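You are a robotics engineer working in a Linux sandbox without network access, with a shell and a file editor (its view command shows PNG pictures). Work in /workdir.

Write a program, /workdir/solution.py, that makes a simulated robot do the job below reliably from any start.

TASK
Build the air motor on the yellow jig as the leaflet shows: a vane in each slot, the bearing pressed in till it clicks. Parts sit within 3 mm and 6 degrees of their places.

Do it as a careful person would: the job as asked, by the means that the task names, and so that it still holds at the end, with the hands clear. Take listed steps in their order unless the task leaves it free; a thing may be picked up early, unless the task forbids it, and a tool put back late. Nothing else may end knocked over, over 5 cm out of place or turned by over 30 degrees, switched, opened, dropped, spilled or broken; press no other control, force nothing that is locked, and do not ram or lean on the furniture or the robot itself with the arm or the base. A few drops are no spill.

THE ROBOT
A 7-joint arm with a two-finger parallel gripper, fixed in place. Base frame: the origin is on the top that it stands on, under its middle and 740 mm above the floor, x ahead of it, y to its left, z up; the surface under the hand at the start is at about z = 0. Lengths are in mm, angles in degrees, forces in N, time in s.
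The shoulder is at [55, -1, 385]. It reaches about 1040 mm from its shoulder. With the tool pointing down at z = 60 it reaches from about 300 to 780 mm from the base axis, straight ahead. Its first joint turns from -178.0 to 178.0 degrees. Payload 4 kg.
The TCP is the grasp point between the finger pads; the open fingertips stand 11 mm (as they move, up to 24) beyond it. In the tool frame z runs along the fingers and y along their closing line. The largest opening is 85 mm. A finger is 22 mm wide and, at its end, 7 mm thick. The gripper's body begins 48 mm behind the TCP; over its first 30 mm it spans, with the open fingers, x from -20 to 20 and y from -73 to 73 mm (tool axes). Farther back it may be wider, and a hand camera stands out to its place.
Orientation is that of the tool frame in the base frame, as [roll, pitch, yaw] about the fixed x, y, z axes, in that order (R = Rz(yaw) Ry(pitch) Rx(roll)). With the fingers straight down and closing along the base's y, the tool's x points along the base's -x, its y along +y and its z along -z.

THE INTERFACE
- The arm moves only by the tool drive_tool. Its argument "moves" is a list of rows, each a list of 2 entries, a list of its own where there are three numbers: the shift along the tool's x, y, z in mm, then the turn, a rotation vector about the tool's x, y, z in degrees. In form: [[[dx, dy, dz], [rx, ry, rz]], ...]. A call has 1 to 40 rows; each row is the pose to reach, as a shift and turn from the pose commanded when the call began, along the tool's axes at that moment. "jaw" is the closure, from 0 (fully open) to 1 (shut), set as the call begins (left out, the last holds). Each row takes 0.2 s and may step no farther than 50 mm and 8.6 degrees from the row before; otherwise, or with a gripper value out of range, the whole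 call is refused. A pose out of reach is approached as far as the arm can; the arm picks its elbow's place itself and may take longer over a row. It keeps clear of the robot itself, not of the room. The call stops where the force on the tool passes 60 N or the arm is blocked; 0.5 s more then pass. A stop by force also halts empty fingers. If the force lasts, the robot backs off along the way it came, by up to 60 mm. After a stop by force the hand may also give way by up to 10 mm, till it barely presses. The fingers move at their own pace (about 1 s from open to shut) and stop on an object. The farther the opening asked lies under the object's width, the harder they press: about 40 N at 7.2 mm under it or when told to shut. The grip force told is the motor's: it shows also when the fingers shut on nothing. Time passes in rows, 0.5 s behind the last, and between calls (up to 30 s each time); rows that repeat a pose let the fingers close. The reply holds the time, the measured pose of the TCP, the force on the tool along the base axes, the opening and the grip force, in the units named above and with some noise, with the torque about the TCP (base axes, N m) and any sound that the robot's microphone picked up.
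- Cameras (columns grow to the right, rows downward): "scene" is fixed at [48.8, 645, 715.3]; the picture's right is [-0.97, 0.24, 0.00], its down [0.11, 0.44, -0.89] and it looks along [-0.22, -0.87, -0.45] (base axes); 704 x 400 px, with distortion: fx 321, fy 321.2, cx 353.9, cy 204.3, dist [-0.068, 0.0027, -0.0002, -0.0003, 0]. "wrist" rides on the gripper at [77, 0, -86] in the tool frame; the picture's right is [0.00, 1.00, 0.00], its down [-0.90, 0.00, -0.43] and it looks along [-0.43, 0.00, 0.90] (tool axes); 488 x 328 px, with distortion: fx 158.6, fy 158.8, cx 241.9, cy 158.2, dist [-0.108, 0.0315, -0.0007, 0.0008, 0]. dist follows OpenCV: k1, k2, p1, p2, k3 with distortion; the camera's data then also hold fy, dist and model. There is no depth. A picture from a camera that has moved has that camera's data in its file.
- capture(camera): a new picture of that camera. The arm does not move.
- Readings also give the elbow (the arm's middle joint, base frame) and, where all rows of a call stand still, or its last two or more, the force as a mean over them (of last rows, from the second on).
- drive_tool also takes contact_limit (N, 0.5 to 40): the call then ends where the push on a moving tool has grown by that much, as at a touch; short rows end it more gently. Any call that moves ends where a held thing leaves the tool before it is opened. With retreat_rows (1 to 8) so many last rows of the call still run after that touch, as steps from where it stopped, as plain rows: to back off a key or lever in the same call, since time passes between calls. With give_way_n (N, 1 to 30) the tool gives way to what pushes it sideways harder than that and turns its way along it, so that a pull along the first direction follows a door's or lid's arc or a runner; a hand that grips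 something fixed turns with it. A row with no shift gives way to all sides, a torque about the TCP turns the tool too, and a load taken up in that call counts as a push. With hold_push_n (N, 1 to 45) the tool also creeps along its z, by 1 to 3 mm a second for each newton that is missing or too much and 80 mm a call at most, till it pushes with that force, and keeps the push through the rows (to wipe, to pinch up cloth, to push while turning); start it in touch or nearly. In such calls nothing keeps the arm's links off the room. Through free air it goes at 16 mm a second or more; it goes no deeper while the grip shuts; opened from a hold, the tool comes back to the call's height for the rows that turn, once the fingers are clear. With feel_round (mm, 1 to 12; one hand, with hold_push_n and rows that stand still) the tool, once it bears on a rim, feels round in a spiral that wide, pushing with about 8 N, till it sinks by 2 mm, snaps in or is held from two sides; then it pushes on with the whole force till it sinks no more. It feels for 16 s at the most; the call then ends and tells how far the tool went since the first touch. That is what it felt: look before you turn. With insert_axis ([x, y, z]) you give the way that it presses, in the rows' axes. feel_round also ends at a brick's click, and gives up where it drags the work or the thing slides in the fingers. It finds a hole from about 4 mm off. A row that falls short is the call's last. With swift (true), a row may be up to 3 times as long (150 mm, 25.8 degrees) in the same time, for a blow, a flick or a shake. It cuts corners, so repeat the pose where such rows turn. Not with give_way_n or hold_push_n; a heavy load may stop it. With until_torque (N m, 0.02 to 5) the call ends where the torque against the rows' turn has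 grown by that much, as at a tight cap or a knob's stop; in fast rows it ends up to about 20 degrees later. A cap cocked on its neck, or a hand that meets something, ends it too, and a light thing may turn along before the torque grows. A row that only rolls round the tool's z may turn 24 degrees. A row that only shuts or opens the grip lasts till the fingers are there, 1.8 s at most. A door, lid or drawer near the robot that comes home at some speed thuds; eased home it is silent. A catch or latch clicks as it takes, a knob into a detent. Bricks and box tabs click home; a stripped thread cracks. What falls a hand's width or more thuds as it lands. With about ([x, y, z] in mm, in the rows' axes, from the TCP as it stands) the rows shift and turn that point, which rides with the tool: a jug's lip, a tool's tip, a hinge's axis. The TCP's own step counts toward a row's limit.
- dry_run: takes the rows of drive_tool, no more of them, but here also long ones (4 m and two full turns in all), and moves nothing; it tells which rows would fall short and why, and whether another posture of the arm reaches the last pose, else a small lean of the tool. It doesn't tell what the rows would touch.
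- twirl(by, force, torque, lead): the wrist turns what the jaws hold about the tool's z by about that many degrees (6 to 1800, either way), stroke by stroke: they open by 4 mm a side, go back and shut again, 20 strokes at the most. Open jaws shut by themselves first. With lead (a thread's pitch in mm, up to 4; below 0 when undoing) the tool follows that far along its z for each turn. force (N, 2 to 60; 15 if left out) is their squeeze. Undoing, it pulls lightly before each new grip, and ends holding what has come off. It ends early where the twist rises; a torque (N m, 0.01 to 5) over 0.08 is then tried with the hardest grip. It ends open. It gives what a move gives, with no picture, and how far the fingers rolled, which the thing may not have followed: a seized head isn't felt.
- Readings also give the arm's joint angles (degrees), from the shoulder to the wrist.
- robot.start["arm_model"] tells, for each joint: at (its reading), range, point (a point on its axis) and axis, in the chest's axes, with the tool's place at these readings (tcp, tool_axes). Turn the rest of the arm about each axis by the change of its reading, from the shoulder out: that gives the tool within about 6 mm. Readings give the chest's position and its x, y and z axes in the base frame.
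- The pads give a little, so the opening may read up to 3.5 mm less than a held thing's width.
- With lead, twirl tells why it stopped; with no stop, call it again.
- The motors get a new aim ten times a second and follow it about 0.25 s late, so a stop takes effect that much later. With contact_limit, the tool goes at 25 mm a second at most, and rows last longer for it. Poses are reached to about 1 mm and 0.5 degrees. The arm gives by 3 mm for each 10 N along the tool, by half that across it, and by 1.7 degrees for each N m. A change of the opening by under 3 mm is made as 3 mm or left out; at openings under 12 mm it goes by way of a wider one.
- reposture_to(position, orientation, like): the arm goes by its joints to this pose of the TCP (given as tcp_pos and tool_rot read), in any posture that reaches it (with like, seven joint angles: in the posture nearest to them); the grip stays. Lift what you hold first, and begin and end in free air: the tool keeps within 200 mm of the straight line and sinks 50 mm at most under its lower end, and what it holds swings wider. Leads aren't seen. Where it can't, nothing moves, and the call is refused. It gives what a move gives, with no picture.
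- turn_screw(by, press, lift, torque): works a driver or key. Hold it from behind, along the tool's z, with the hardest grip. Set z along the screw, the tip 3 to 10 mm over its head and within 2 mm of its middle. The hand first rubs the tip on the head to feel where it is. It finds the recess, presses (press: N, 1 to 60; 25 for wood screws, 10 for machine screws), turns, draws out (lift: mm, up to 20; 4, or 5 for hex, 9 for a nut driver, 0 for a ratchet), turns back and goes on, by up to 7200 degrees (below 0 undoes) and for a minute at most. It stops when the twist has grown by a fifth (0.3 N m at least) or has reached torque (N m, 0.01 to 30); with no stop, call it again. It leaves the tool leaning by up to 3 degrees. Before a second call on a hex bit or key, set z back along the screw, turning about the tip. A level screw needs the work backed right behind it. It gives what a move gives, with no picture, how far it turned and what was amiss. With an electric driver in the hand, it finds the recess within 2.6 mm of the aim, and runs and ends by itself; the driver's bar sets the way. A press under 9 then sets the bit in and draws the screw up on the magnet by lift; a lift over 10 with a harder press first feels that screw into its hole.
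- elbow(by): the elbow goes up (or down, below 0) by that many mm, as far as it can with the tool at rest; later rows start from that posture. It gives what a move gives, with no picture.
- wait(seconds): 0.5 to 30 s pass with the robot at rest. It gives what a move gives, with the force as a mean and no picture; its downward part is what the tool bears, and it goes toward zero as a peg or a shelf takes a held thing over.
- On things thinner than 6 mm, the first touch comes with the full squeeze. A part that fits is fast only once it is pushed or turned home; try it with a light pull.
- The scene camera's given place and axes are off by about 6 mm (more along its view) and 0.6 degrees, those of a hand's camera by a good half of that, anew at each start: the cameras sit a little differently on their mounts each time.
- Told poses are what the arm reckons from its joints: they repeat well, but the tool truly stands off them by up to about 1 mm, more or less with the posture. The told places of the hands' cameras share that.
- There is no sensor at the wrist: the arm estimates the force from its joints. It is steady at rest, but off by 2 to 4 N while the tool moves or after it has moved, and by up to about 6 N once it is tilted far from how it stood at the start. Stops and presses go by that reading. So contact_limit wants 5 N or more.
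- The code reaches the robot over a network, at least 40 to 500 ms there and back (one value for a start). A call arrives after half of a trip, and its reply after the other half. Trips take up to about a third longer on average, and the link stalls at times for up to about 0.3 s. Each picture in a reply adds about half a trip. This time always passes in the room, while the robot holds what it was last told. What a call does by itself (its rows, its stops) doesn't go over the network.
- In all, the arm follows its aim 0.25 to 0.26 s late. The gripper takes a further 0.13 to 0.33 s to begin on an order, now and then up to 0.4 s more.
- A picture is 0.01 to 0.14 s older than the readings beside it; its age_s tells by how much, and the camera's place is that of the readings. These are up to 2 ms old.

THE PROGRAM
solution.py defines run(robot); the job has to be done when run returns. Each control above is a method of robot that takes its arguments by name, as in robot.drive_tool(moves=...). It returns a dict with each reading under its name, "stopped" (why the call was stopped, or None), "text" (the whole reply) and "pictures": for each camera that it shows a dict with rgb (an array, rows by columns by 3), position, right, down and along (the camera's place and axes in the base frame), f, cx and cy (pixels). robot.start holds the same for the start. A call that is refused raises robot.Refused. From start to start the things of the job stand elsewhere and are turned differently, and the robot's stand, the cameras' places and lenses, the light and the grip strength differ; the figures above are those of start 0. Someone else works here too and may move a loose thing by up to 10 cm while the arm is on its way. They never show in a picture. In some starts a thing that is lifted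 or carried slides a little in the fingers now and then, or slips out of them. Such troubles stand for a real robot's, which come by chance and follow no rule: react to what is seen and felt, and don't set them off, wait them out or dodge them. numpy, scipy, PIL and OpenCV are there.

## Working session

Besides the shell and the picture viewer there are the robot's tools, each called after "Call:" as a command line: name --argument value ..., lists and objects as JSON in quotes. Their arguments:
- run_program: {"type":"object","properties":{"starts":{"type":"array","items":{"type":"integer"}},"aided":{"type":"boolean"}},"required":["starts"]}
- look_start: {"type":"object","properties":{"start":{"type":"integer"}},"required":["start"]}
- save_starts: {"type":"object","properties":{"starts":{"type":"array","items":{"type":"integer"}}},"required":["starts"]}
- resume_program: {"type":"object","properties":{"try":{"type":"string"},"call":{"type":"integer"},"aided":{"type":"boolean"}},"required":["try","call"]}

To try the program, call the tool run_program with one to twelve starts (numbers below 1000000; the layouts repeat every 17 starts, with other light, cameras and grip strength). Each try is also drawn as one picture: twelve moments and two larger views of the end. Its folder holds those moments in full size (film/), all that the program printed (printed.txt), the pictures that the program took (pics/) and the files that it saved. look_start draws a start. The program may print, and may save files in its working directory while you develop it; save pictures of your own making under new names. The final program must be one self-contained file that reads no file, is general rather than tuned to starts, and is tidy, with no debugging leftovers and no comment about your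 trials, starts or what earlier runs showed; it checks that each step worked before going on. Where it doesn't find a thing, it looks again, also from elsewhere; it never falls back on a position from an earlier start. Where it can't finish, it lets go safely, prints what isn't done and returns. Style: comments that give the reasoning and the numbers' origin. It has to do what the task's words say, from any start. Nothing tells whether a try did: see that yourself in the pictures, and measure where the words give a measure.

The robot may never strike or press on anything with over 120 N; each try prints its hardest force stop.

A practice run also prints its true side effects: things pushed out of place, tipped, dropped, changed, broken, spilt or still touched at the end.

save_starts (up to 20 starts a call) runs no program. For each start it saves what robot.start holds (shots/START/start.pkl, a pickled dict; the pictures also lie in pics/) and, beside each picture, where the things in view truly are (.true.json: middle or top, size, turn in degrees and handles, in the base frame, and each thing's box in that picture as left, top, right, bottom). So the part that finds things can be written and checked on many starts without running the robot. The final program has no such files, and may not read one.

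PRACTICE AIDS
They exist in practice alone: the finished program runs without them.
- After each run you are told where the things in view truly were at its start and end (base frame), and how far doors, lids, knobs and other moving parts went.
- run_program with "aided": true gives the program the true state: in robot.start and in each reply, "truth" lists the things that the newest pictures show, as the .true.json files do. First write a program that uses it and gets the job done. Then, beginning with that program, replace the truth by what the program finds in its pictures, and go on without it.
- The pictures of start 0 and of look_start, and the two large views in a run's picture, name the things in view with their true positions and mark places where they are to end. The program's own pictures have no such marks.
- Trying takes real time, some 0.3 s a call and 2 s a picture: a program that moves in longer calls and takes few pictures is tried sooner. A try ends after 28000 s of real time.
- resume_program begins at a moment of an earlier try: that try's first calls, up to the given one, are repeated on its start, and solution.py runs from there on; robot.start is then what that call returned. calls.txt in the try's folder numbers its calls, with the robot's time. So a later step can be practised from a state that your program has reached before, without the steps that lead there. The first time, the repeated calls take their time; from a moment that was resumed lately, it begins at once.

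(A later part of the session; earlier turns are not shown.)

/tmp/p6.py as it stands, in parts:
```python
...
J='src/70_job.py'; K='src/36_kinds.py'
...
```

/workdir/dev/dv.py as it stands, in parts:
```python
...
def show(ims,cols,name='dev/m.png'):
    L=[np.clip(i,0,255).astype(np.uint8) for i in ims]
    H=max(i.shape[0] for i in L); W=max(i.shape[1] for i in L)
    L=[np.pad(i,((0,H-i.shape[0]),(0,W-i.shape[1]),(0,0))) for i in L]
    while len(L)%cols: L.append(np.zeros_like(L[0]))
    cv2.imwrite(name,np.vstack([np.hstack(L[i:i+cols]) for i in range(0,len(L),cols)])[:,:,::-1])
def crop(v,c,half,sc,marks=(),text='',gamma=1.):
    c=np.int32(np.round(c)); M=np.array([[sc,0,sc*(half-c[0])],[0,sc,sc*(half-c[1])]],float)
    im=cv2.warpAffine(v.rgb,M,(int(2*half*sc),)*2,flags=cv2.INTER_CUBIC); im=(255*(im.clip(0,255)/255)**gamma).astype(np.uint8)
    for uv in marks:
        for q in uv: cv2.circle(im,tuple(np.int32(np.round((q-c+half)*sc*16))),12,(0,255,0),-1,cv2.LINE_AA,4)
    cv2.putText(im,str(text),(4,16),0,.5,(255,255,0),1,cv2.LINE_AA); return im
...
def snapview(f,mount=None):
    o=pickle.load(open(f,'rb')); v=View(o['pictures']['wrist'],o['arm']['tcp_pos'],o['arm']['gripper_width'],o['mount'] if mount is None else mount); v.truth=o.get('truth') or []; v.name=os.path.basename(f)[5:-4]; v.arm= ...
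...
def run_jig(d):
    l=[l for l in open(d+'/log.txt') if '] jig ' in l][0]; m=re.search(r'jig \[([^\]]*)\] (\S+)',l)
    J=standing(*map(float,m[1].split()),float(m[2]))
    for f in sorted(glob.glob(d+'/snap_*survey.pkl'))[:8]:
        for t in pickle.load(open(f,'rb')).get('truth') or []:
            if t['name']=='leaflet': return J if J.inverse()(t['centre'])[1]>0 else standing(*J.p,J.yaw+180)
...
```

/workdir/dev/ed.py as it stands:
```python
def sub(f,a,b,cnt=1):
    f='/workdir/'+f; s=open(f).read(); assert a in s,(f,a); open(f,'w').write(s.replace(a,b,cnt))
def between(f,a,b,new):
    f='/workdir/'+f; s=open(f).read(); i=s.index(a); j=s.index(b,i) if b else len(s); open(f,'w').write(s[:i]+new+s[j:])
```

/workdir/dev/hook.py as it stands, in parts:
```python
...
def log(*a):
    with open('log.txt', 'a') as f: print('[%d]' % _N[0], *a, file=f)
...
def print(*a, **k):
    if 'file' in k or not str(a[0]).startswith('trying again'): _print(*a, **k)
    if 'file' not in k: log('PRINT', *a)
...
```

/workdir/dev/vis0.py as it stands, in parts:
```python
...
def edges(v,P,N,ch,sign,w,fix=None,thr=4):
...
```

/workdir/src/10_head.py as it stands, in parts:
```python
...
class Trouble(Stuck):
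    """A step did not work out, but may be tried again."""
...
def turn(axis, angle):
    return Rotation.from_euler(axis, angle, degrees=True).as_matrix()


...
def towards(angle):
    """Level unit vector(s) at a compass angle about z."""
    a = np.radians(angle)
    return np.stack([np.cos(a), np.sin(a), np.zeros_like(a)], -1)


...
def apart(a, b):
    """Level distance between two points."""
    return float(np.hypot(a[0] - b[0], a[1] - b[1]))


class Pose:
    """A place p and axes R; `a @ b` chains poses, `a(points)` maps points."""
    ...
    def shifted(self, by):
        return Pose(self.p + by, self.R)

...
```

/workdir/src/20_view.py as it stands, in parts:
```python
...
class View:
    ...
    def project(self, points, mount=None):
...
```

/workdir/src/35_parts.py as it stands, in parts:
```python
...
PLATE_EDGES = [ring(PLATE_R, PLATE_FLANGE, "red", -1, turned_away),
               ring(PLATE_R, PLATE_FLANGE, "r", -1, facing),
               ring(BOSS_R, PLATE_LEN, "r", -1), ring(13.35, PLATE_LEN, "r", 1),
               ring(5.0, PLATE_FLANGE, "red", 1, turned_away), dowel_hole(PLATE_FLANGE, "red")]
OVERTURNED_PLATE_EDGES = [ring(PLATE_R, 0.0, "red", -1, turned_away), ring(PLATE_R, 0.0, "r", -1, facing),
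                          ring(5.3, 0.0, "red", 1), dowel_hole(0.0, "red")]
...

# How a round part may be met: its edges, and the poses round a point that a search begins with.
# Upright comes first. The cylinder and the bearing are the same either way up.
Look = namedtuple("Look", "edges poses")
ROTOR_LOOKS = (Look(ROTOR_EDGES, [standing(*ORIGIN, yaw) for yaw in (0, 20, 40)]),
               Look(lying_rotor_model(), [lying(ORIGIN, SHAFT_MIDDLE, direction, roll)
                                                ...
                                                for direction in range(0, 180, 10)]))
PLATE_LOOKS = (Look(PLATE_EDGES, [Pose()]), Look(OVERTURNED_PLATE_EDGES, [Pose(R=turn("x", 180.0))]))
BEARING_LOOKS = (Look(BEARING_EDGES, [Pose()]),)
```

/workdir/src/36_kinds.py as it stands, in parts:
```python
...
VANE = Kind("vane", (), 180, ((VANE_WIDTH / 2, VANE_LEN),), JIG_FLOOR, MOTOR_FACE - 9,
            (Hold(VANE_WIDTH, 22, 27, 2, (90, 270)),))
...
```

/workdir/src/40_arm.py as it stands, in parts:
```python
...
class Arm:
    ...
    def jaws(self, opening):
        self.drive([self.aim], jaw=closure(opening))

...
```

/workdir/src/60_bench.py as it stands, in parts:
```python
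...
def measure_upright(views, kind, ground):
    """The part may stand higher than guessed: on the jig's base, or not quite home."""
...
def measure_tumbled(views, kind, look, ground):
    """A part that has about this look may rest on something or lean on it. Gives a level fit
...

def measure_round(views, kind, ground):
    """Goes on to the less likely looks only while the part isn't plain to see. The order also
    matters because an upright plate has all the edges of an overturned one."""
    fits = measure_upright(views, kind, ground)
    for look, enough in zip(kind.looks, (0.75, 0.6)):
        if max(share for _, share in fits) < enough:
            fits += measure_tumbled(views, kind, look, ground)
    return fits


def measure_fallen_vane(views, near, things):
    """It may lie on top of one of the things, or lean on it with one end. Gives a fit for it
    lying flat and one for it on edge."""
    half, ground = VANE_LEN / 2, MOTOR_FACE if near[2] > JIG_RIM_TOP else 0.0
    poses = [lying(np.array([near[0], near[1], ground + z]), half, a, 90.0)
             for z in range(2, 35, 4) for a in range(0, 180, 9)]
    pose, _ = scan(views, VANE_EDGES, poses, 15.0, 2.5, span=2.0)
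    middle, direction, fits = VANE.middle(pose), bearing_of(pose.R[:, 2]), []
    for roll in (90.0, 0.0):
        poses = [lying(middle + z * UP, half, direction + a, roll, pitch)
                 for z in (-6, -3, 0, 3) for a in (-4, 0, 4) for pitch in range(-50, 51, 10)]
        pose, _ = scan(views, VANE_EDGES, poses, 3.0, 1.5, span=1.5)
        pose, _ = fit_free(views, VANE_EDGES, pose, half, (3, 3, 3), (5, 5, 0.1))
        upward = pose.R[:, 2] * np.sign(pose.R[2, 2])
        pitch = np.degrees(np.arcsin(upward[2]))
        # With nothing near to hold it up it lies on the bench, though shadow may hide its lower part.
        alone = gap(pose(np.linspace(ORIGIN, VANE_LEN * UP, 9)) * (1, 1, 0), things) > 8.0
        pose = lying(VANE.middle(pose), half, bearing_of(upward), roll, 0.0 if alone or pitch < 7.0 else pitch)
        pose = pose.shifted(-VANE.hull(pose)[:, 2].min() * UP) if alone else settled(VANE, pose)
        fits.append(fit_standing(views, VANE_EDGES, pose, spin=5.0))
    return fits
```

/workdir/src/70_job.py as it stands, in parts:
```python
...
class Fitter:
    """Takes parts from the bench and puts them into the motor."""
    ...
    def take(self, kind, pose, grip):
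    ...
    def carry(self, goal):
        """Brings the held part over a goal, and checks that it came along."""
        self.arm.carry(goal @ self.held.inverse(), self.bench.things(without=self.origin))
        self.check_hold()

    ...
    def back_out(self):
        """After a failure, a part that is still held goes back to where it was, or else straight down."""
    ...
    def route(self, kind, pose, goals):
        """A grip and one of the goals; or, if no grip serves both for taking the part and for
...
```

```bash
cd /workdir && python3 - <<'E'
exec(open('dev/ed.py').read())
between('src/60_bench.py','def measure_round(','def measure_fallen_vane','''def measure_round(views, kind, ground):
    """Goes on to the less likely looks only while the part isn't plain to see. The order also
    matters because an upright plate has all the edges of an overturned one."""
    fits = measure_upright(views, kind, ground)
    for look in kind.looks:
        if max(share for _, share in fits) < 0.75:
            fits += [(pose, share + look.credit) for pose, share in measure_tumbled(views, kind, look, ground)]
    return fits


''')
between('src/35_parts.py','# How a round part may be met','ROTOR_LOOKS','''# How a round part may be met: its edges, the poses round a point that a search begins with, and
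# a credit on its share of fitting edges. The plate's red rings get one, as they seldom fit by chance.
# Upright comes first. The cylinder and the bearing are the same either way up.
Look = namedtuple("Look", "edges poses credit", defaults=[0.0])
''')
sub('src/35_parts.py','''PLATE_LOOKS = (Look(PLATE_EDGES, [Pose()]), Look(OVERTURNED_PLATE_EDGES, [Pose(R=turn("x", 180.0))]))''','''PLATE_LOOKS = (Look(PLATE_EDGES, [Pose()], 0.12), Look(OVERTURNED_PLATE_EDGES, [Pose(R=turn("x", 180.0))]))''')
E
cat > dev/e19.py <<'E'
# drops each round part once from carrying height over the motor; no vanes
import random
_bring = Fitter.bring
def _bring2(self, kind, pose, route):
    a, B = self.arm, self.bench
    if not hasattr(self, 'rng'): self.rng = random.Random(int(B.jig.p[0] * 1000) + 5); self.did = set()
    rng = self.rng
    if kind is VANE or kind in self.did or not route or apart(route[1].p, B.jig.p) > 1: return _bring(self, kind, pose, route)
    self.did.add(kind)
    off = rng.uniform(4, 22) * towards(rng.uniform(0, 360))
    grip, goal = route
    self.take(kind, pose, grip); self.carry(goal.shifted(off))
    log('DROP at %s-%.0f' % (kind.name[:3], np.linalg.norm(off))); a.jaws(grip.opening); self.back_out()
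    raise Trouble('dropped')
Fitter.bring = _bring2
Fitter.fit_vanes = lambda self: None
E
dev/mk.sh dev/e19.py
```

```text
built
```

Call:
run_program --starts '[0,2,5,7,8,10,12,13]' --aided true

```text
start 0: the program ran to its end; ended at 619 s after 213 calls; force stops 0; side effects: none; picture: runs/038_start0/film.png
truly, at the start (base frame, mm): slotted rotor middle [591.0, -326.0, 38.0], turned -67.0 degrees; motor cylinder middle [387.0, -353.0, 19.0], turned 144.0 degrees; end plate middle [528.0, -187.0, 8.0], turned -117.0 degrees; rotor bearing middle [443.0, -565.0, 4.0], turned -164.0 degrees
truly, at the end (base frame, mm): slotted rotor middle [451.0, -256.0, 59.0], turned 11.0 degrees; motor cylinder middle [441.0, -273.0, 85.0], turned -26.0 degrees; fibre vane middle [552.0, -405.0, 25.0], turned 41.0 degrees; fibre vane middle [576.0, -432.0, 25.0], turned 41.0 degrees; end plate middle [528.0, -187.0, 8.0], turned -117.0 degrees; rotor bearing middle [443.0, -565.0, 4.0], turned -164.0 degrees; rotor block middle [354.0, -71.0, 15.0], turned -45.0 degrees; leaflet middle [705.0, -115.0, 133.0], turned -41.0 degrees
Stopped: the cylinder won't go into its place. Not done: cylinder, vanes, end plate, bearing, pressing the bearing in.

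start 2: the program ran to its end; ended at 499 s after 195 calls; force stops 0; side effects: none; picture: runs/038_start2/film.png
truly, at the start (base frame, mm): slotted rotor middle [335.0, -153.0, 46.0], turned 58.0 degrees; motor cylinder middle [251.0, -203.0, 19.0], turned 54.0 degrees; fibre vane middle [545.0, -257.0, 25.0], turned 46.0 degrees; fibre vane middle [571.0, -282.0, 25.0], turned 46.0 degrees; fibre vane middle [597.0, -307.0, 25.0], turned 46.0 degrees; fibre vane middle [623.0, -332.0, 25.0], turned 46.0 degrees; fibre vane middle [649.0, -357.0, 25.0], turned 46.0 degrees; end plate middle [366.0, -316.0, 8.0], turned 174.0 degrees; rotor bearing middle [533.0, -64.0, 4.0], turned -141.0 degrees; vane rack middle [584.0, -295.0, 10.0], turned -44.0 degrees
truly, at the end (base frame, mm): slotted rotor middle [382.0, -184.0, 58.0], turned 135.0 degrees; motor cylinder middle [392.0, -178.0, 85.0], turned -39.0 degrees; fibre vane middle [545.0, -257.0, 25.0], turned 46.0 degrees; fibre vane middle [571.0, -282.0, 25.0], turned 46.0 degrees; fibre vane middle [597.0, -307.0, 25.0], turned 46.0 degrees; fibre vane middle [623.0, -332.0, 25.0], turned 46.0 degrees; fibre vane middle [649.0, -357.0, 25.0], turned 46.0 degrees; end plate middle [366.0, -316.0, 8.0], turned 174.0 degrees; rotor bearing middle [533.0, -64.0, 4.0], turned -141.0 degrees
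Stopped: can't find the cylinder. Not done: cylinder, vanes, end plate, bearing, pressing the bearing in.

start 5: the program ran to its end; ended at 545 s after 197 calls; force stops 0; side effects: none; picture: runs/038_start5/film.png
truly, at the start (base frame, mm): slotted rotor middle [326.0, -293.0, 38.0], turned 115.0 degrees; motor cylinder middle [469.0, -137.0, 19.0], turned 68.0 degrees; fibre vane middle [523.0, -403.0, 25.0], turned 70.0 degrees; fibre vane middle [557.0, -415.0, 25.0], turned 70.0 degrees; fibre vane middle [590.0, -428.0, 25.0], turned 70.0 degrees; fibre vane middle [624.0, -440.0, 25.0], turned 70.0 degrees; fibre vane middle [658.0, -453.0, 25.0], turned 70.0 degrees; fibre vane middle [692.0, -465.0, 25.0], turned 70.0 degrees; end plate middle [360.0, -382.0, 8.0], turned 68.0 degrees; rotor bearing middle [638.0, -315.0, 4.0], turned 116.0 degrees; leaflet middle [730.0, -142.0, 133.0], turned -49.0 degrees; rotor block middle [354.0, -71.0, 15.0], turned -45.0 degrees
truly, at the end (base frame, mm): slotted rotor middle [452.0, -255.0, 58.0], turned -169.0 degrees; motor cylinder middle [450.0, -259.0, 66.0], turned 2.0 degrees; fibre vane middle [523.0, -403.0, 25.0], turned 70.0 degrees; fibre vane middle [557.0, -415.0, 25.0], turned 70.0 degrees; fibre vane middle [590.0, -428.0, 25.0], turned 70.0 degrees; fibre vane middle [624.0, -440.0, 25.0], turned 70.0 degrees; fibre vane middle [658.0, -453.0, 25.0], turned 70.0 degrees; fibre vane middle [692.0, -465.0, 25.0], turned 70.0 degrees; end plate middle [360.0, -382.0, 8.0], turned 68.0 degrees; rotor bearing middle [638.0, -315.0, 4.0], turned 116.0 degrees; vane rack middle [607.0, -434.0, 10.0], turned -20.0 degrees; rotor block middle [354.0, -71.0, 15.0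], turned -45.0 degrees; leaflet middle [730.0, -142.0, 133.0], turned -49.0 degrees
Stopped: can't find the cylinder. Not done: cylinder, vanes, end plate, bearing, pressing the bearing in.

start 7: the program ran to its end; ended at 927 s after 319 calls; force stops 0; side effects: none; picture: runs/038_start7/film.png
truly, at the start (base frame, mm): slotted rotor middle [524.0, -175.0, 38.0], turned 174.0 degrees; motor cylinder middle [238.0, -251.0, 19.0], turned 65.0 degrees; end plate middle [362.0, -421.0, 8.0], turned 121.0 degrees; rotor bearing middle [572.0, -283.0, 4.0], turned -173.0 degrees; vane rack middle [635.0, -431.0, 10.0], turned -20.0 degrees; leaflet middle [736.0, -155.0, 133.0], turned -43.0 degrees; rotor block middle [354.0, -71.0, 15.0], turned -45.0 degrees
truly, at the end (base frame, mm): slotted rotor middle [453.0, -254.0, 58.0], turned 78.0 degrees; motor cylinder middle [462.0, -247.0, 85.0], turned -51.0 degrees; fibre vane middle [550.0, -400.0, 25.0], turned 70.0 degrees; fibre vane middle [584.0, -413.0, 25.0], turned 70.0 degrees; end plate middle [362.0, -421.0, 8.0], turned 121.0 degrees; rotor bearing middle [572.0, -283.0, 4.0], turned -173.0 degrees; rotor block middle [357.0, -60.0, 15.0], turned -49.0 degrees; leaflet middle [736.0, -155.0, 133.0], turned -43.0 degrees
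Stopped: the cylinder won't go into its place. Not done: cylinder, vanes, end plate, bearing, pressing the bearing in.

start 8: the program ran to its end; ended at 609 s after 206 calls; force stops 0; side effects: none; picture: runs/038_start8/film.png
truly, at the start (base frame, mm): slotted rotor middle [260.0, -130.0, 38.0], turned 61.0 degrees; motor cylinder middle [144.0, -153.0, 19.0], turned 80.0 degrees; fibre vane middle [449.0, -288.0, 25.0], turned 45.0 degrees; fibre vane middle [475.0, -313.0, 25.0], turned 45.0 degrees; fibre vane middle [551.0, -390.0, 25.0], turned 45.0 degrees; fibre vane middle [577.0, -415.0, 25.0], turned 45.0 degrees; end plate middle [437.0, -84.0, 8.0], turned -155.0 degrees; rotor bearing middle [302.0, -264.0, 4.0], turned 64.0 degrees; vane rack middle [513.0, -351.0, 10.0], turned -45.0 degrees
truly, at the end (base frame, mm): slotted rotor middle [382.0, -184.0, 58.0], turned 161.0 degrees; motor cylinder middle [382.0, -184.0, 61.0], turned -44.0 degrees; fibre vane middle [449.0, -288.0, 25.0], turned 45.0 degrees; fibre vane middle [475.0, -313.0, 25.0], turned 45.0 degrees; fibre vane middle [500.0, -339.0, 25.0], turned 45.0 degrees; fibre vane middle [526.0, -364.0, 25.0], turned 45.0 degrees; fibre vane middle [551.0, -390.0, 25.0], turned 45.0 degrees; fibre vane middle [577.0, -415.0, 25.0], turned 45.0 degrees; end plate middle [446.0, -106.0, 8.0], turned -139.0 degrees; rotor bearing middle [302.0, -264.0, 4.0], turned 64.0 degrees; leaflet middle [526.0, 88.0, 133.0], turned -40.0 degrees; rotor block middle [283.0, 0.0, 15.0], turned -45.0 degrees; vane rack middle [513.0, -351.0, 10.0], turned -45.0 degrees
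Stopped: the end plate won't go into its place. Not done: end plate, bearing, pressing the bearing in.

start 10: the program ran to its end; ended at 720 s after 273 calls; force stops 0; side effects: none; picture: runs/038_start10/film.png
truly, at the start (base frame, mm): slotted rotor middle [335.0, -148.0, 38.0], turned 55.0 degrees; motor cylinder middle [436.0, -39.0, 19.0], turned -163.0 degrees; fibre vane middle [350.0, -279.0, 25.0], turned 73.0 degrees; fibre vane middle [385.0, -289.0, 25.0], turned 73.0 degrees; fibre vane middle [419.0, -300.0, 25.0], turned 73.0 degrees; fibre vane middle [453.0, -310.0, 25.0], turned 73.0 degrees; fibre vane middle [488.0, -321.0, 25.0], turned 73.0 degrees; fibre vane middle [522.0, -331.0, 25.0], turned 73.0 degrees; end plate middle [563.0, -155.0, 8.0], turned 38.0 degrees; rotor bearing middle [668.0, -355.0, 4.0], turned -27.0 degrees; vane rack middle [436.0, -305.0, 10.0], turned -17.0 degrees; leaflet middle [705.0, 39.0, 133.0], turned -43.0 degrees; rotor block middle [318.0, 35.0, 15.0], turned -45.0 degrees
truly, at the end (base frame, mm): slotted rotor middle [607.0, -80.0, 18.0], turned -172.0 degrees; motor cylinder middle [417.0, -148.0, 61.0], turned -44.0 degrees; fibre vane middle [350.0, -279.0, 25.0], turned 73.0 degrees; fibre vane middle [385.0, -289.0, 25.0], turned 73.0 degrees; fibre vane middle [419.0, -300.0, 25.0], turned 73.0 degrees; fibre vane middle [453.0, -310.0, 25.0], turned 73.0 degrees; fibre vane middle [488.0, -321.0, 25.0], turned 73.0 degrees; fibre vane middle [522.0, -331.0, 25.0], turned 73.0 degrees; end plate middle [418.0, -149.0, 88.0], turned -46.0 degrees; rotor bearing middle [418.0, -149.0, 92.0], turned 90.0 degrees; vane rack middle [436.0, -305.0, 10.0],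 turned -17.0 degrees; rotor block middle [318.0, 35.0, 15.0], turned -45.0 degrees; leaflet middle [710.0, 42.0, 133.0], turned -44.0 degrees
The motor is built.

start 12: the program ran to its end; ended at 955 s after 344 calls; force stops 0; side effects: none; picture: runs/038_start12/film.png
truly, at the start (base frame, mm): slotted rotor middle [597.0, -254.0, 38.0], turned 72.0 degrees; motor cylinder middle [273.0, -223.0, 19.0], turned -160.0 degrees; fibre vane middle [511.0, -388.0, 25.0], turned 55.0 degrees; fibre vane middle [541.0, -408.0, 25.0], turned 55.0 degrees; fibre vane middle [570.0, -429.0, 25.0], turned 55.0 degrees; fibre vane middle [600.0, -449.0, 25.0], turned 55.0 degrees; fibre vane middle [630.0, -470.0, 25.0], turned 55.0 degrees; fibre vane middle [659.0, -490.0, 25.0], turned 55.0 degrees; end plate middle [484.0, -317.0, 8.0], turned -133.0 degrees; rotor bearing middle [413.0, -400.0, 4.0], turned -133.0 degrees; vane rack middle [585.0, -439.0, 10.0], turned -35.0 degrees
truly, at the end (base frame, mm): slotted rotor middle [417.0, -219.0, 58.0], turned 138.0 degrees; motor cylinder middle [417.0, -220.0, 61.0], turned -45.0 degrees; fibre vane middle [511.0, -388.0, 25.0], turned 55.0 degrees; fibre vane middle [541.0, -408.0, 25.0], turned 55.0 degrees; fibre vane middle [570.0, -429.0, 25.0], turned 55.0 degrees; fibre vane middle [600.0, -449.0, 25.0], turned 55.0 degrees; fibre vane middle [630.0, -470.0, 25.0], turned 55.0 degrees; fibre vane middle [659.0, -490.0, 25.0], turned 55.0 degrees; end plate middle [418.0, -219.0, 88.0], turned -46.0 degrees; rotor bearing middle [418.0, -219.0, 92.0], turned -87.0 degrees; rotor block middle [318.0, -35.0, 15.0], turned -45.0 degrees; leaflet middle [650.0, 13.0, 133.0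], turned -51.0 degrees; vane rack middle [585.0, -439.0, 10.0], turned -35.0 degrees
The motor is built.

start 13: the program ran to its end; ended at 435 s after 132 calls; force stops 0; side effects: none; picture: runs/038_start13/film.png
truly, at the start (base frame, mm): slotted rotor middle [294.0, 76.0, 38.0], turned -33.0 degrees; motor cylinder middle [303.0, -163.0, 19.0], turned -140.0 degrees; fibre vane middle [488.0, -244.0, 25.0], turned 69.0 degrees; fibre vane middle [521.0, -257.0, 25.0], turned 69.0 degrees; fibre vane middle [555.0, -270.0, 25.0], turned 69.0 degrees; end plate middle [512.0, -488.0, 8.0], turned -67.0 degrees; rotor bearing middle [778.0, -219.0, 4.0], turned 103.0 degrees; leaflet middle [681.0, 70.0, 133.0], turned -31.0 degrees; vane rack middle [572.0, -276.0, 10.0], turned -21.0 degrees; rotor block middle [389.0, 36.0, 15.0], turned -45.0 degrees
truly, at the end (base frame, mm): slotted rotor middle [675.0, -54.0, 18.0], turned 59.0 degrees; motor cylinder middle [303.0, -163.0, 19.0], turned -140.0 degrees; fibre vane middle [374.0, -433.0, 5.0], turned -20.0 degrees; fibre vane middle [507.0, -303.0, 25.0], turned 82.0 degrees; fibre vane middle [542.0, -307.0, 25.0], turned 82.0 degrees; fibre vane middle [578.0, -313.0, 25.0], turned 82.0 degrees; fibre vane middle [614.0, -318.0, 25.0], turned 82.0 degrees; fibre vane middle [649.0, -322.0, 25.0], turned 81.0 degrees; end plate middle [512.0, -488.0, 8.0], turned -67.0 degrees; rotor bearing middle [778.0, -219.0, 4.0], turned 103.0 degrees; leaflet middle [681.0, 71.0, 133.0], turned -31.0 degrees; vane rack middle [560.0, -310.0, 10.0], turned -8.0 degrees; rotor block middle [389.0, 36.0, 15.0], turned -45.0 degrees
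Stopped: the rotor won't go into its place. Not done: rotor, cylinder, vanes, end plate, bearing, pressing the bearing in.
```

```bash
cd /workdir && python3 dev/sum2.py 038 1100
```

```text
038_start0 S R(z38 .64  e0/t0) 
    [20]DROP rot-17 R(z79 .73  e1/t0) R(z58 .75  e1/t0) C(z19 .94  e1/t0) 
    [28]DROP cyl-20 -.38(e22 t45) -.38(e7 t45) -.25 S !arm can't reach that place !arm can't reach that place !arm can't reach that place !arm can't reach that place !arm can't reach that place !arm can't reach that place !arm can't reach that place !arm can't reach that place !arm can't reach that place !arm can't reach that place !arm can't reach that place !arm can't reach that place !arm can't reach that place Stopped: cylinder won't go int
038_start10 S R(z38 .81  e1/t0) 
    [19]DROP rot-14 -.45 -.34 -.32 S R(z19 .59 t87 e5/t90) R(z59 .82 ) C(z19 .99 ) 
    [40]DROP cyl-10 -.34 -.34 -.16 S C(z27 .93 t90 e0/t90) C(z19 .97  e1/t0) x C(z62 .91  e1/t0) E(z8 .91  e1/t0) 
    [64]DROP end-17 E(z88 .99  e0/t0) E(z88 .87  e1/t0) B(z4 .97  e1/t0) 
    [72]DROP bea-15 -.43 -.38 -.06 S B(z4 .99  e1/t0) B(z93 .99  e0/t0) The motor is built.
038_start12 S R(z38 .84  e1/t0) 
    [19]DROP rot-10 -.29 -.32 -.05 S R(z18 .64 t90 e1/t90) !there is no room to take hold R(z17 .75 t90 e1/t90) !there is no room to take hold R(z23 .60 t94 e5/t90) R(z19 .70 t92 e2/t90) R(z20 .72 t92 e2/t90) R(z58 .86  e2/t0) C(z19 .97  e1/t0) 
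    [48]DROP cyl-7 C(z82 .64 t39 e1/t41) C(z19 .99  e1/t0) C(z61 .84  e1/t0) E(z8 .90  e1/t0) 
    [58]DROP end-13 -.29 -.30 -.16 S E(z8 .92 t180 e1/t180) -.22 S E(z8 .82  e1/t0) E(z88 .81  e1/t0) B(z4 .92  e1/t0) 
    [92]DROP bea-17 -.38 -.41 -.00 S B(z4 .96  e1/t0) B(z93 .00  e1/t0) The motor is built.
038_start13 S R(z38 .84  e1/t0) 
    [19]DROP rot-5 -.33 -.31 -.23 S R(z18 .67 t90 e2/t90) !there is no room to take hold R(z18 .74 t90 e1/t90) !there is no room to take hold R(z18 .75 t90 e1/t90) !there is no room to take hold R(z18 .80 t90 e1/t90) !there is no room to take hold R(z18 .78 t90 e1/t90) !there is no room to take hold R(z18 .75 t90 e1/t90) !there is no room to take hold R(z18 .77 t90 e1/t90) !there is no room to take hold R(z18 .77 t90 e1/t90) !there is no room to take hold R(z18 .71 t90 e0/t90) !there is no room to take hold R(z18 .77 t90 e1/t90) !there is no room to take hold R(z18 .77 t90 e1/t90) !there is no room to take hold R(z18 .76 t90 e1/t90) !there is no room to take hold R(z18 .77 t90 e1/t90) !there is no room to take hold Stopped: rotor won't go into i
038_start2 S R(z46 .88  e1/t0) 
    [19]DROP rot-15 -.29 -.35 -.28 S R(z18 .83 t90 e1/t90) R(z58 .88  e0/t0) C(z19 .00  e1/t0) 
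    [40]DROP cyl-9 -.41(e6 t40) C(z86 .79 t40 e1/t40) !fingers met something on way  -.53(e4 t41) S -.38 -.36 -.46 S -.16 -.45 -.25 -.21 Stopped: can't find cylinder. 
038_start5 S R(z38 .78  e1/t0) 
    [19]DROP rot-11 R(z80 .78  e1/t0) R(z58 .85  e1/t0) C(z19 .00  e1/t0) 
    [27]DROP cyl-12 -.47(e9 t36) -.39(e4 t36) -.17 S !arm can't reach that place -.33 -.40(e22 t1) -.32 S -.35 -.48 -.44 S -.50 -.12 -.47(e16 t1) -.45(e12 t1) Stopped: can't find cylinder. 
038_start7 S R(z38 .89  e1/t0) 
    [19]DROP rot-12 -.34 -.29 -.21 S -.39 -.45(e11 t90) R(z18 .58 t90 e1/t90) R(z18 .68 t90 e1/t90) R(z58 .91  e0/t0) C(z19 .96  e1/t0) 
    [46]DROP cyl-11 -.51(e15 t41) -.45(e9 t41) -.07 S -.45 !arm can't reach that place -.35 !arm can't reach that place -.34 !arm can't reach that place -.39 !arm can't reach that place -.34 !arm can't reach that place -.45 !arm can't reach that place -.37 !arm can't reach that place -.38 !arm can't reach that place -.34 !arm can't reach that place -.29 !arm can't reach that place -.35 !arm can't reach that place -.42 !arm can't reach that place -.33 !arm can't reach that place Stopped: cylinder won't go int
038_start8 S R(z38 .87  e1/t0) 
    [19]DROP rot-15 R(z80 .85  e0/t0) R(z58 .85  e1/t0) C(z19 .85  e1/t0) 
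    [27]DROP cyl-15 -.36(e4 t5) C(z98 .87 t4 e1/t5) C(z19 .99  e1/t0) C(z61 .86  e0/t0) E(z8 .94  e1/t0) 
    [39]DROP end-15 -.30 -.27 E(z8 .90 t180 e1/t180) !arm can't reach that place E(z8 .92 t180 e1/t180) SLIP !stopped in row 15: held thing E(z8 .96 t180 e1/t180) !there is no room to take hold E(z8 .95 t180 e1/t180) !there is no room to take hold E(z8 .93 t180 e1/t180) !there is no room to take hold E(z8 .93 t180 e1/t180) !there is no room to take hold E(z8 .92 t180 e1/t180) !there is no room to take hold E(z8 .94 t180 e1/t180) !there is no room to take hold E(z8 .90 t180 e1/t180) !there is no room to take hold E(z8 .90 t180 e1/t180) !there is no room to take hold E(z8 .92 t180 e1/t180) !there is no room to take hold E(z8 .93 t180 e1/t180) !there is no room to take hold E(z8 .90 t180 e1/t180) !there is no room to take hold Stopped: end plate won't go in
```

```bash
cd /workdir && sed -n '/\[19\]/,/\[46\]/p' runs/038_start10/log.txt | cut -c1-200 | grep -v elbow | head -50; echo; sed -n '/\[19\]/,/\[37\]/p' runs/038_start13/log.txt | cut -c1-200 | head -24; echo;  sed -n '/\[28\]/,$p' runs/038_start0/log.txt | cut -c1-230 | head -18
```

```text
[19]   hold first share 0.59 shift [-0.6  1.2  0. ] turn [ 0.  -0.   0.9] | true-est [ 0.6 -0.3  0. ] yaw -0 tilt 1
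[19] DROP at rot-14
[19] PRINT trying again: dropped
[21] measure rotor [ 427.  -147.7   46.4] -69.5 share 0.45 tilt 90 roll 10 | true-est [161.  123.7 -28.4] yaw -18 tilt 90 [0.19, 0.19, 0.23, 0.23, 0.16, 0.45, 0.29]
[23] measure rotor [ 415.4 -158.2   70.6] -167.6 share 0.34 tilt 90 roll 46 | true-est [172.6 134.2 -52.6] yaw 21 tilt 90 [0.26, 0.26, 0.24, 0.26, 0.17, 0.34, 0.32]
[25] measure rotor [ 366.1 -155.1   25.5] -134.5 share 0.32 tilt 90 roll 31 | true-est [221.9 131.1  -7.5] yaw -12 tilt 90 [0.11, 0.11, 0.11, 0.14, 0.06, 0.32, 0.27]
[33] survey {'rotor': [0.55, 0.55], 'cylinder': [0.81, 0.57], 'end plate': [0.86, 0.48], 'bearing': [0.62, 0.3], 'vane': [0.48, 0.44], 'rack': [0.64, 0.36], 'block': [0.77, 0.46]}
[35] measure rotor [593.2 -24.8  18.9] -87.7 share 0.59 tilt 87 roll 19 | true-est [-5.2  0.8 -0.9] yaw 1 tilt 90 [0.14, 0.11, 0.21, 0.23, 0.17, 0.55, 0.59]
[35] route rotor w 35.4 52 to [ 416.9 -148.    20. ] [(6, 42), (85, -45)]
[35] take: left 0.2 err [ 0.5 -0.4  0.2] F [-1.6, -0.8, -0.4]
[35]   shut 35.6
[35] set_in rotor 0 left 1.4 err [-0.1 -1.1] F [2.0, -0.3, -2.4]
[37] measure rotor [ 416.5 -149.5   59.1] 9.5 share 0.82   [0.82, 0.82, 0.76]
[39] measure cylinder [435.7 -39.1  19. ] -162.8 share 0.99   [0.99, 0.99, 0.99]
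[39] take: left -1.1 err [ 0.3  0.4 -1.1] F [0.1, -0.1, 1.1]
[39]   shut 54.1
[40]   hold first share 0.51 shift [-0.5  0.1 -0. ] turn [ 0.   0.  -0.1] 
[40] DROP at cyl-10
[40] PRINT trying again: dropped
[42] measure cylinder [ 407.1 -165.3   70. ] -110.6 share 0.34  | true-est [ 77.9 199.3 -43. ] yaw -25 tilt 90 [0.21, 0.22, 0.16, 0.34, 0.24, 0.33, 0.27]
[44] measure cylinder [ 408.  -165.    76.5] -130.6 share 0.34  | true-est [ 77.  199.  -49.5] yaw -5 tilt 90 [0.17, 0.16, 0.18, 0.34, 0.25, 0.33, 0.24]
[46] measure cylinder [440.1 -21.   45.3] 64.7 share 0.16 tilt 90 roll 85 | true-est [ 44.9  55.  -18.3] yaw 159 tilt 90 [0.08, 0.06, 0.06, 0.1, 0.04, 0.16, 0.05]

[19]   hold first share 0.95 shift [-0.3 -0.   0.1] turn [-0.1 -0.  -0.4] | true-est [0.5 0.2 0. ] yaw 1 tilt 0
[19] DROP at rot-5
[19] PRINT trying again: dropped
[21] measure rotor [ 495.4 -144.    48.2] -60.4 share 0.33 tilt 90 roll 8 | true-est [179.6  90.  -30.2] yaw -1 tilt 90 [0.28, 0.2, 0.2, 0.17, 0.13, 0.33, 0.24]
[23] measure rotor [ 498.4 -166.3   74.6] -117.5 share 0.31 tilt 90 roll 6 | true-est [176.6 112.3 -56.6] yaw -3 tilt 90 [0.17, 0.16, 0.23, 0.24, 0.2, 0.31, 0.23]
[25] measure rotor [331.   62.2  47.3] -134.9 share 0.23 tilt 90 roll 27 | true-est [ 344.  -116.2  -29.3] yaw 14 tilt 90 [0.02, 0.0, 0.0, 0.07, -0.01, 0.23, 0.14]
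[33] survey {'rotor': [0.76, 0.75], 'cylinder': [0.83, 0.52], 'end plate': [0.86, 0.49], 'bearing': [0.47, 0.26], 'vane': [0.66, 0.41], 'rack': [0.73, 0.22], 'block': [0.83, 0.47]}
[35] measure rotor [675.6 -52.1  17.6] 58.0 share 0.67 tilt 90 roll 83 | true-est [-0.6 -1.9  0.4] yaw 1 tilt 90 [0.26, 0.2, 0.21, 0.22, 0.18, 0.67, 0.64]
[35] PRINT trying again: there is no room to take hold of the rotor
[37] measure rotor [674.6 -53.4  17.7] 59.3 share 0.74 tilt 90 roll 89 | true-est [ 0.4 -0.6  0.3] yaw -0 tilt 90 [0.21, 0.21, 0.21, 0.16, 0.15, 0.74, 0.65]

[28]   hold first share 0.72 shift [-0.5  0.4 -0. ] turn [ 0.  -0.  -0.1] | true-est [ 0.4  0.4 -0. ] yaw 0 tilt 0
[28] DROP at cyl-20
[28] PRINT trying again: dropped
[30] measure cylinder [ 456.3 -273.1   66.1] 49.0 share 0.38 tilt 90 roll 29 | true-est [-9.3 -2.9 19.9] yaw -70 tilt 45 [0.24, 0.21, 0.23, 0.25, 0.23, 0.38, 0.32]
[32] measure cylinder [ 454.1 -275.2   88.2] 76.0 share 0.38 tilt 90 roll 45 | true-est [-7.1 -0.8 -2.2] yaw -97 tilt 45 [0.18, 0.18, 0.19, 0.16, 0.11, 0.38, 0.3]
[34] measure cylinder [ 409.7 -334.1   55.1] -42.5 share 0.25 tilt 90 roll 55 | true-est [37.3 58.1 30.9] yaw 22 tilt 45 [0.04, 0.07, 0.07, 0.1, 0.01, 0.25, 0.14]
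[42] survey {'cylinder': [0.46, 0.42], 'end plate': [0.87, 0.42], 'bearing': [0.52, 0.26], 'vane': [0.23, 0.17], 'rack': [0.65, 0.38], 'block': [0.87, 0.45]}
[43]   short: [-0.9 -4.1 -7.4]  [-21.1, 41.0, 18.8, 112.8, -26.0, 28.6, -64.0] 
[43]   short: [ 1.  -2.6  7.5]  [-13.1, 19.9, 29.4, 93.7, -10.3, 69.1, -77.7] 
[43]   unwind [-33.0, 16.5, 1.9, 90.8, -0.6, 72.7, 0.5] [-0.1  0.   0.1]
[43]   short: [ -0.1  -8.7 -11.4]  [-24.0, 40.1, 14.7, 112.5, -20.6, 27.5, -68.7] 
[43]   short: [ 0.7 -0.8 11.1]  [-17.4, 20.0, 23.4, 93.3, -8.4, 68.5, -79.5] 
[43]   unwind [-34.7, 16.7, -0.2, 90.4, -0.1, 73.1, 0.2] [ 0.  -0.3  0.6]
[43] PRINT trying again: the arm can't reach that place
[44]   short: [ -0.   -8.  -11.6]  [-20.5, 40.5, 19.8, 113.1, -27.6, 28.2, -62.1] 
[44]   short: [ 0.7 -1.7 11.5]  [-10.9, 20.9, 32.8, 93.7, -11.9, 68.8, -75.9] 
[44]   unwind [-34.2, 16.7, 0.5, 90.5, -0.3, 72.9, 0.3] [ 0.5 -0.   0.3]
[44]   short: [  0.   -8.5 -11.2]  [-24.4, 40.1, 14.2, 112.6, -19.9, 27.1, -69.5] 
```

View /workdir/runs/038_start13/film.png

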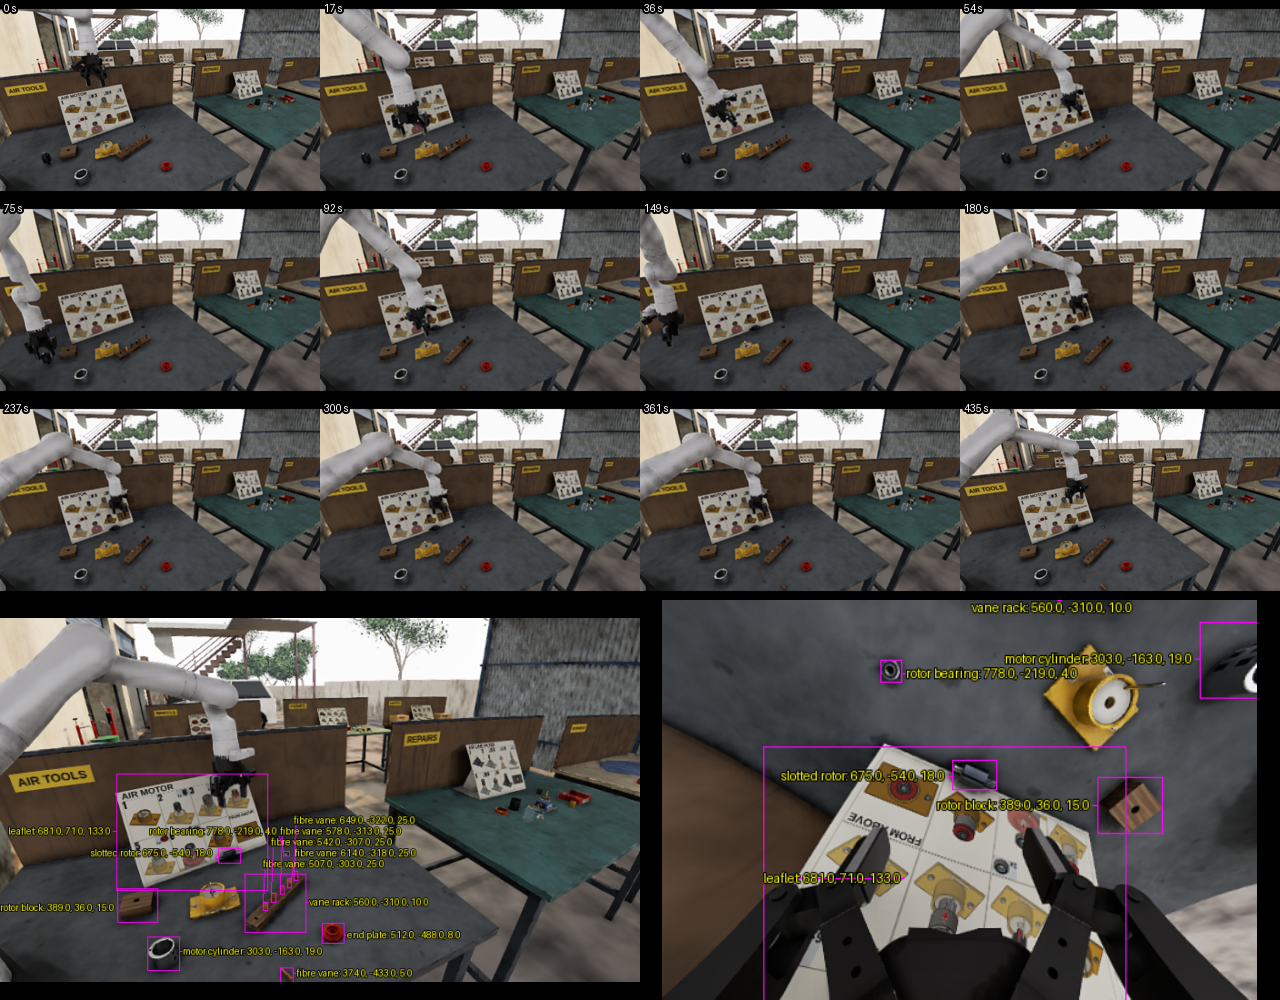

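```bash
cd /workdir && cat > dev/t44.py <<'E'
exec(open('/workdir/dev/dv.py').read())
ims=[]
for s,ns in ((10,(36,37,41,42)),(0,(29,30,31,32)),(2,(41,42,43,44)),(5,(28,29,30,31)),(7,(47,48,49,50))):
    d=f'runs/038_start{s}'; J=run_jig(d)
    for n in ns:
        v=snapview(glob.glob(f'{d}/snap_{n:03d}*')[0]); ims.append(crop(v,v.project(J([0,0,75.])),52,2.4,text=f'{s}/{n}',gamma=.75))
show(ims,4)
E
python3 dev/t44.py
```

```text
(no output)
```

View /workdir/dev/m.png

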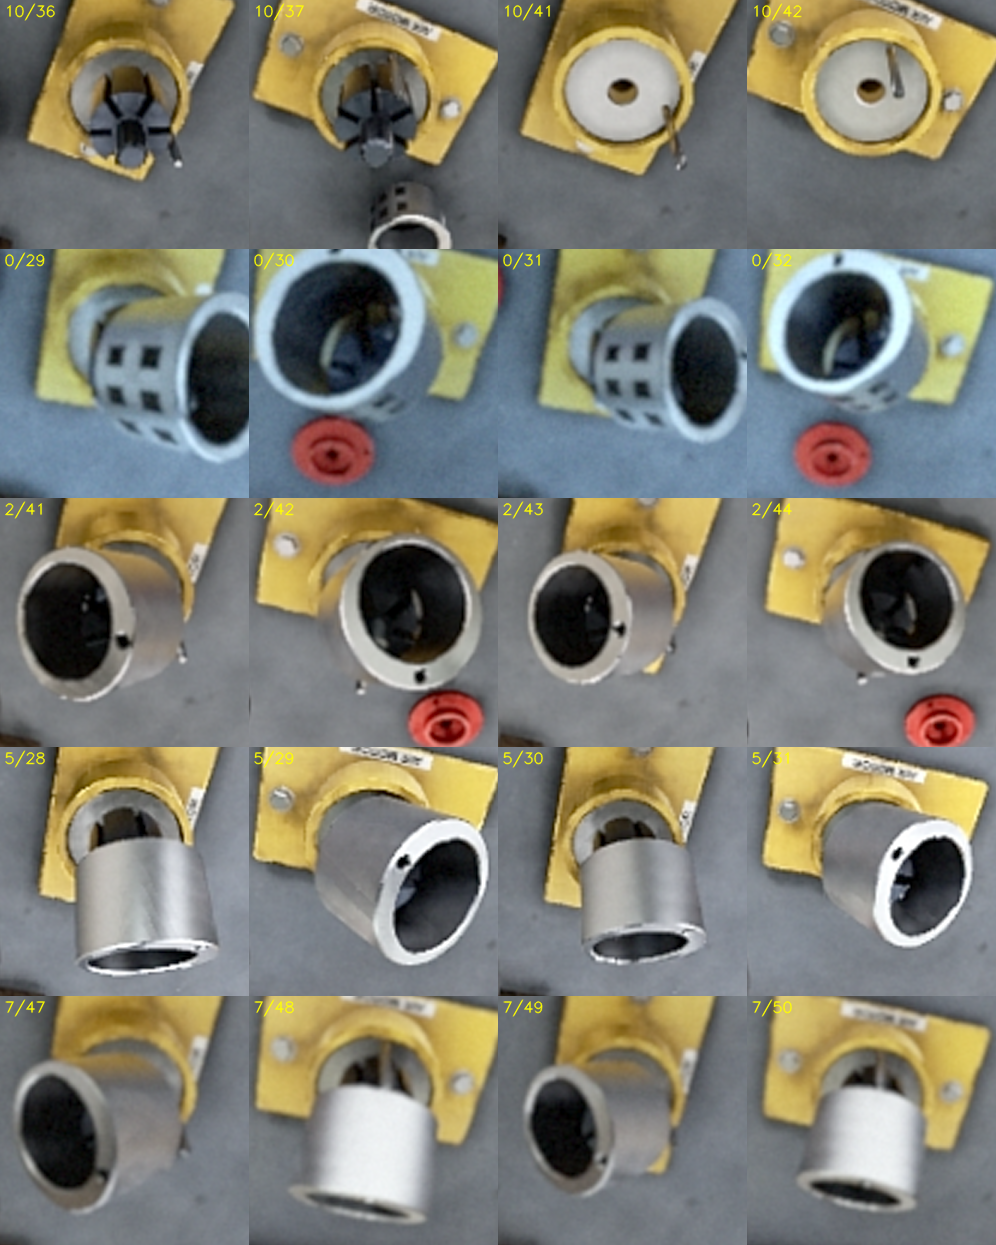

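```bash
cd /workdir && python3 - <<'E'
import glob,re,pickle
import numpy as np
n=0
for f in sorted(glob.glob('runs/02[2-9]_*/log.txt')+glob.glob('runs/03*/log.txt')):
    if f[5:8] in('033','034') or '028_start17' in f: continue
    L=open(f).read().split('\n'); J=None; kind=None; src=None
    for i,l in enumerate(L):
        m=re.search(r'\] jig \[(.*?)\]',l)
        if m: J=np.array(m[1].split(),float)
        m=re.search(r'\] measure ([a-z ]+) \[(.*?)\]',l)
        if m: src=np.array(m[2].split(),float); mk=m[1]
        m=re.search(r'route ([a-z ]+) w',l)
        if m: kind=m[1]
        if 'short:' in l and 'left the tool' in l and J is not None:
            rest=re.search(r'short: \[(.*?)\]',l)[1]; row=re.search(r'row (\d+)',l)
            nxt=[x for x in L[i+1:i+40] if re.search(r'\] measure %s'%(kind or mk),x) and 'true-est' in x][:1]
            where=''
            if nxt:
                m=re.search(r'\[([-\d. ]+)\] \S+ share.*true-est \[(.*?)\] yaw \S+ tilt (\d+)',nxt[0]); p=np.array(m[1].split(),float)+np.array(m[2].split(),float)
                where='lands %.0f from jig z %.0f tilt %s'%(np.hypot(*(p-J)[:2]),p[2],m[3])
            print(f[5:-8],kind or mk,'from %.0f'%np.hypot(*(src-J)[:2]),'row',row and row[1],'to go %.0f'%np.linalg.norm(np.array(rest.split(),float)),where); n+=1
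print(n)
E
```

```text
022_start1 rack from 272 row 4 to go 201 
022_start1 rack from 272 row 7 to go 74 
022_start1 rack from 272 row 15 to go 1 
022_start4 rack from 213 row 11 to go 69 
022_start6 rack from 212 row 7 to go 6 
022_start6 rack from 212 row 10 to go 1 
023_start15 vane from 56 row 5 to go 177 lands 185 from jig z 25 tilt 0
025_start3 end plate from 154 row 7 to go 133 lands 72 from jig z 8 tilt 180
026_start1 end plate from 313 row 4 to go 26 lands 274 from jig z 8 tilt 0
026_start1 end plate from 274 row 20 to go 0 lands 141 from jig z 12 tilt 9
026_start1 bearing from 103 row 5 to go 105 lands 103 from jig z 4 tilt 0
026_start1 cylinder from 238 row 5 to go 239 lands 248 from jig z 19 tilt 0
026_start1 cylinder from 248 row 9 to go 155 lands 206 from jig z 19 tilt 0
026_start3 end plate from 154 row 13 to go 40 lands 71 from jig z 8 tilt 0
026_start3 cylinder from 137 row 12 to go 13 lands 108 from jig z 19 tilt 0
026_start3 cylinder from 107 row 8 to go 83 
026_start4 end plate from 213 row 9 to go 16 lands 155 from jig z 8 tilt 0
026_start4 end plate from 154 row 6 to go 133 lands 155 from jig z 8 tilt 0
026_start4 end plate from 155 row 12 to go 1 
026_start4 bearing from 311 row 13 to go 117 
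026_start6 end plate from 91 row 4 to go 91 lands 91 from jig z 8 tilt 0
026_start6 end plate from 90 row 15 to go 34 
026_start6 bearing from 164 row 5 to go 61 
026_start6 cylinder from 142 row 15 to go 2 
028_start1 vane from 271 row 13 to go 1 
028_start15 vane from 199 row 5 to go 131 lands 141 from jig z 25 tilt 0
028_start19 cylinder from 132 row 13 to go 40 lands 245 from jig z 19 tilt 0
028_start3 vane from 277 row 1 to go 4 lands 260 from jig z 25 tilt 0
028_start4 rotor from 99 row 12 to go 34 lands 287 from jig z -722 tilt 90
028_start6 vane from 212 row 5 to go 158 lands 166 from jig z 25 tilt 0
030_start1 vane from 272 row 5 to go 131 lands 225 from jig z 25 tilt 0
030_start6 vane from 212 row 17 to go 30 lands 168 from jig z 25 tilt 0
030_start6 end plate from 90 row 5 to go 101 lands 87 from jig z 8 tilt 0
032_start1 end plate from 314 row 19 to go 3 lands 135 from jig z 8 tilt 180
032_start3 vane from 277 row 4 to go 1 lands 228 from jig z 25 tilt 0
036_start13 end plate from 299 row 1 to go 4 
038_start8 end plate from 131 row 15 to go 2 lands 101 from jig z 8 tilt 180
37
```

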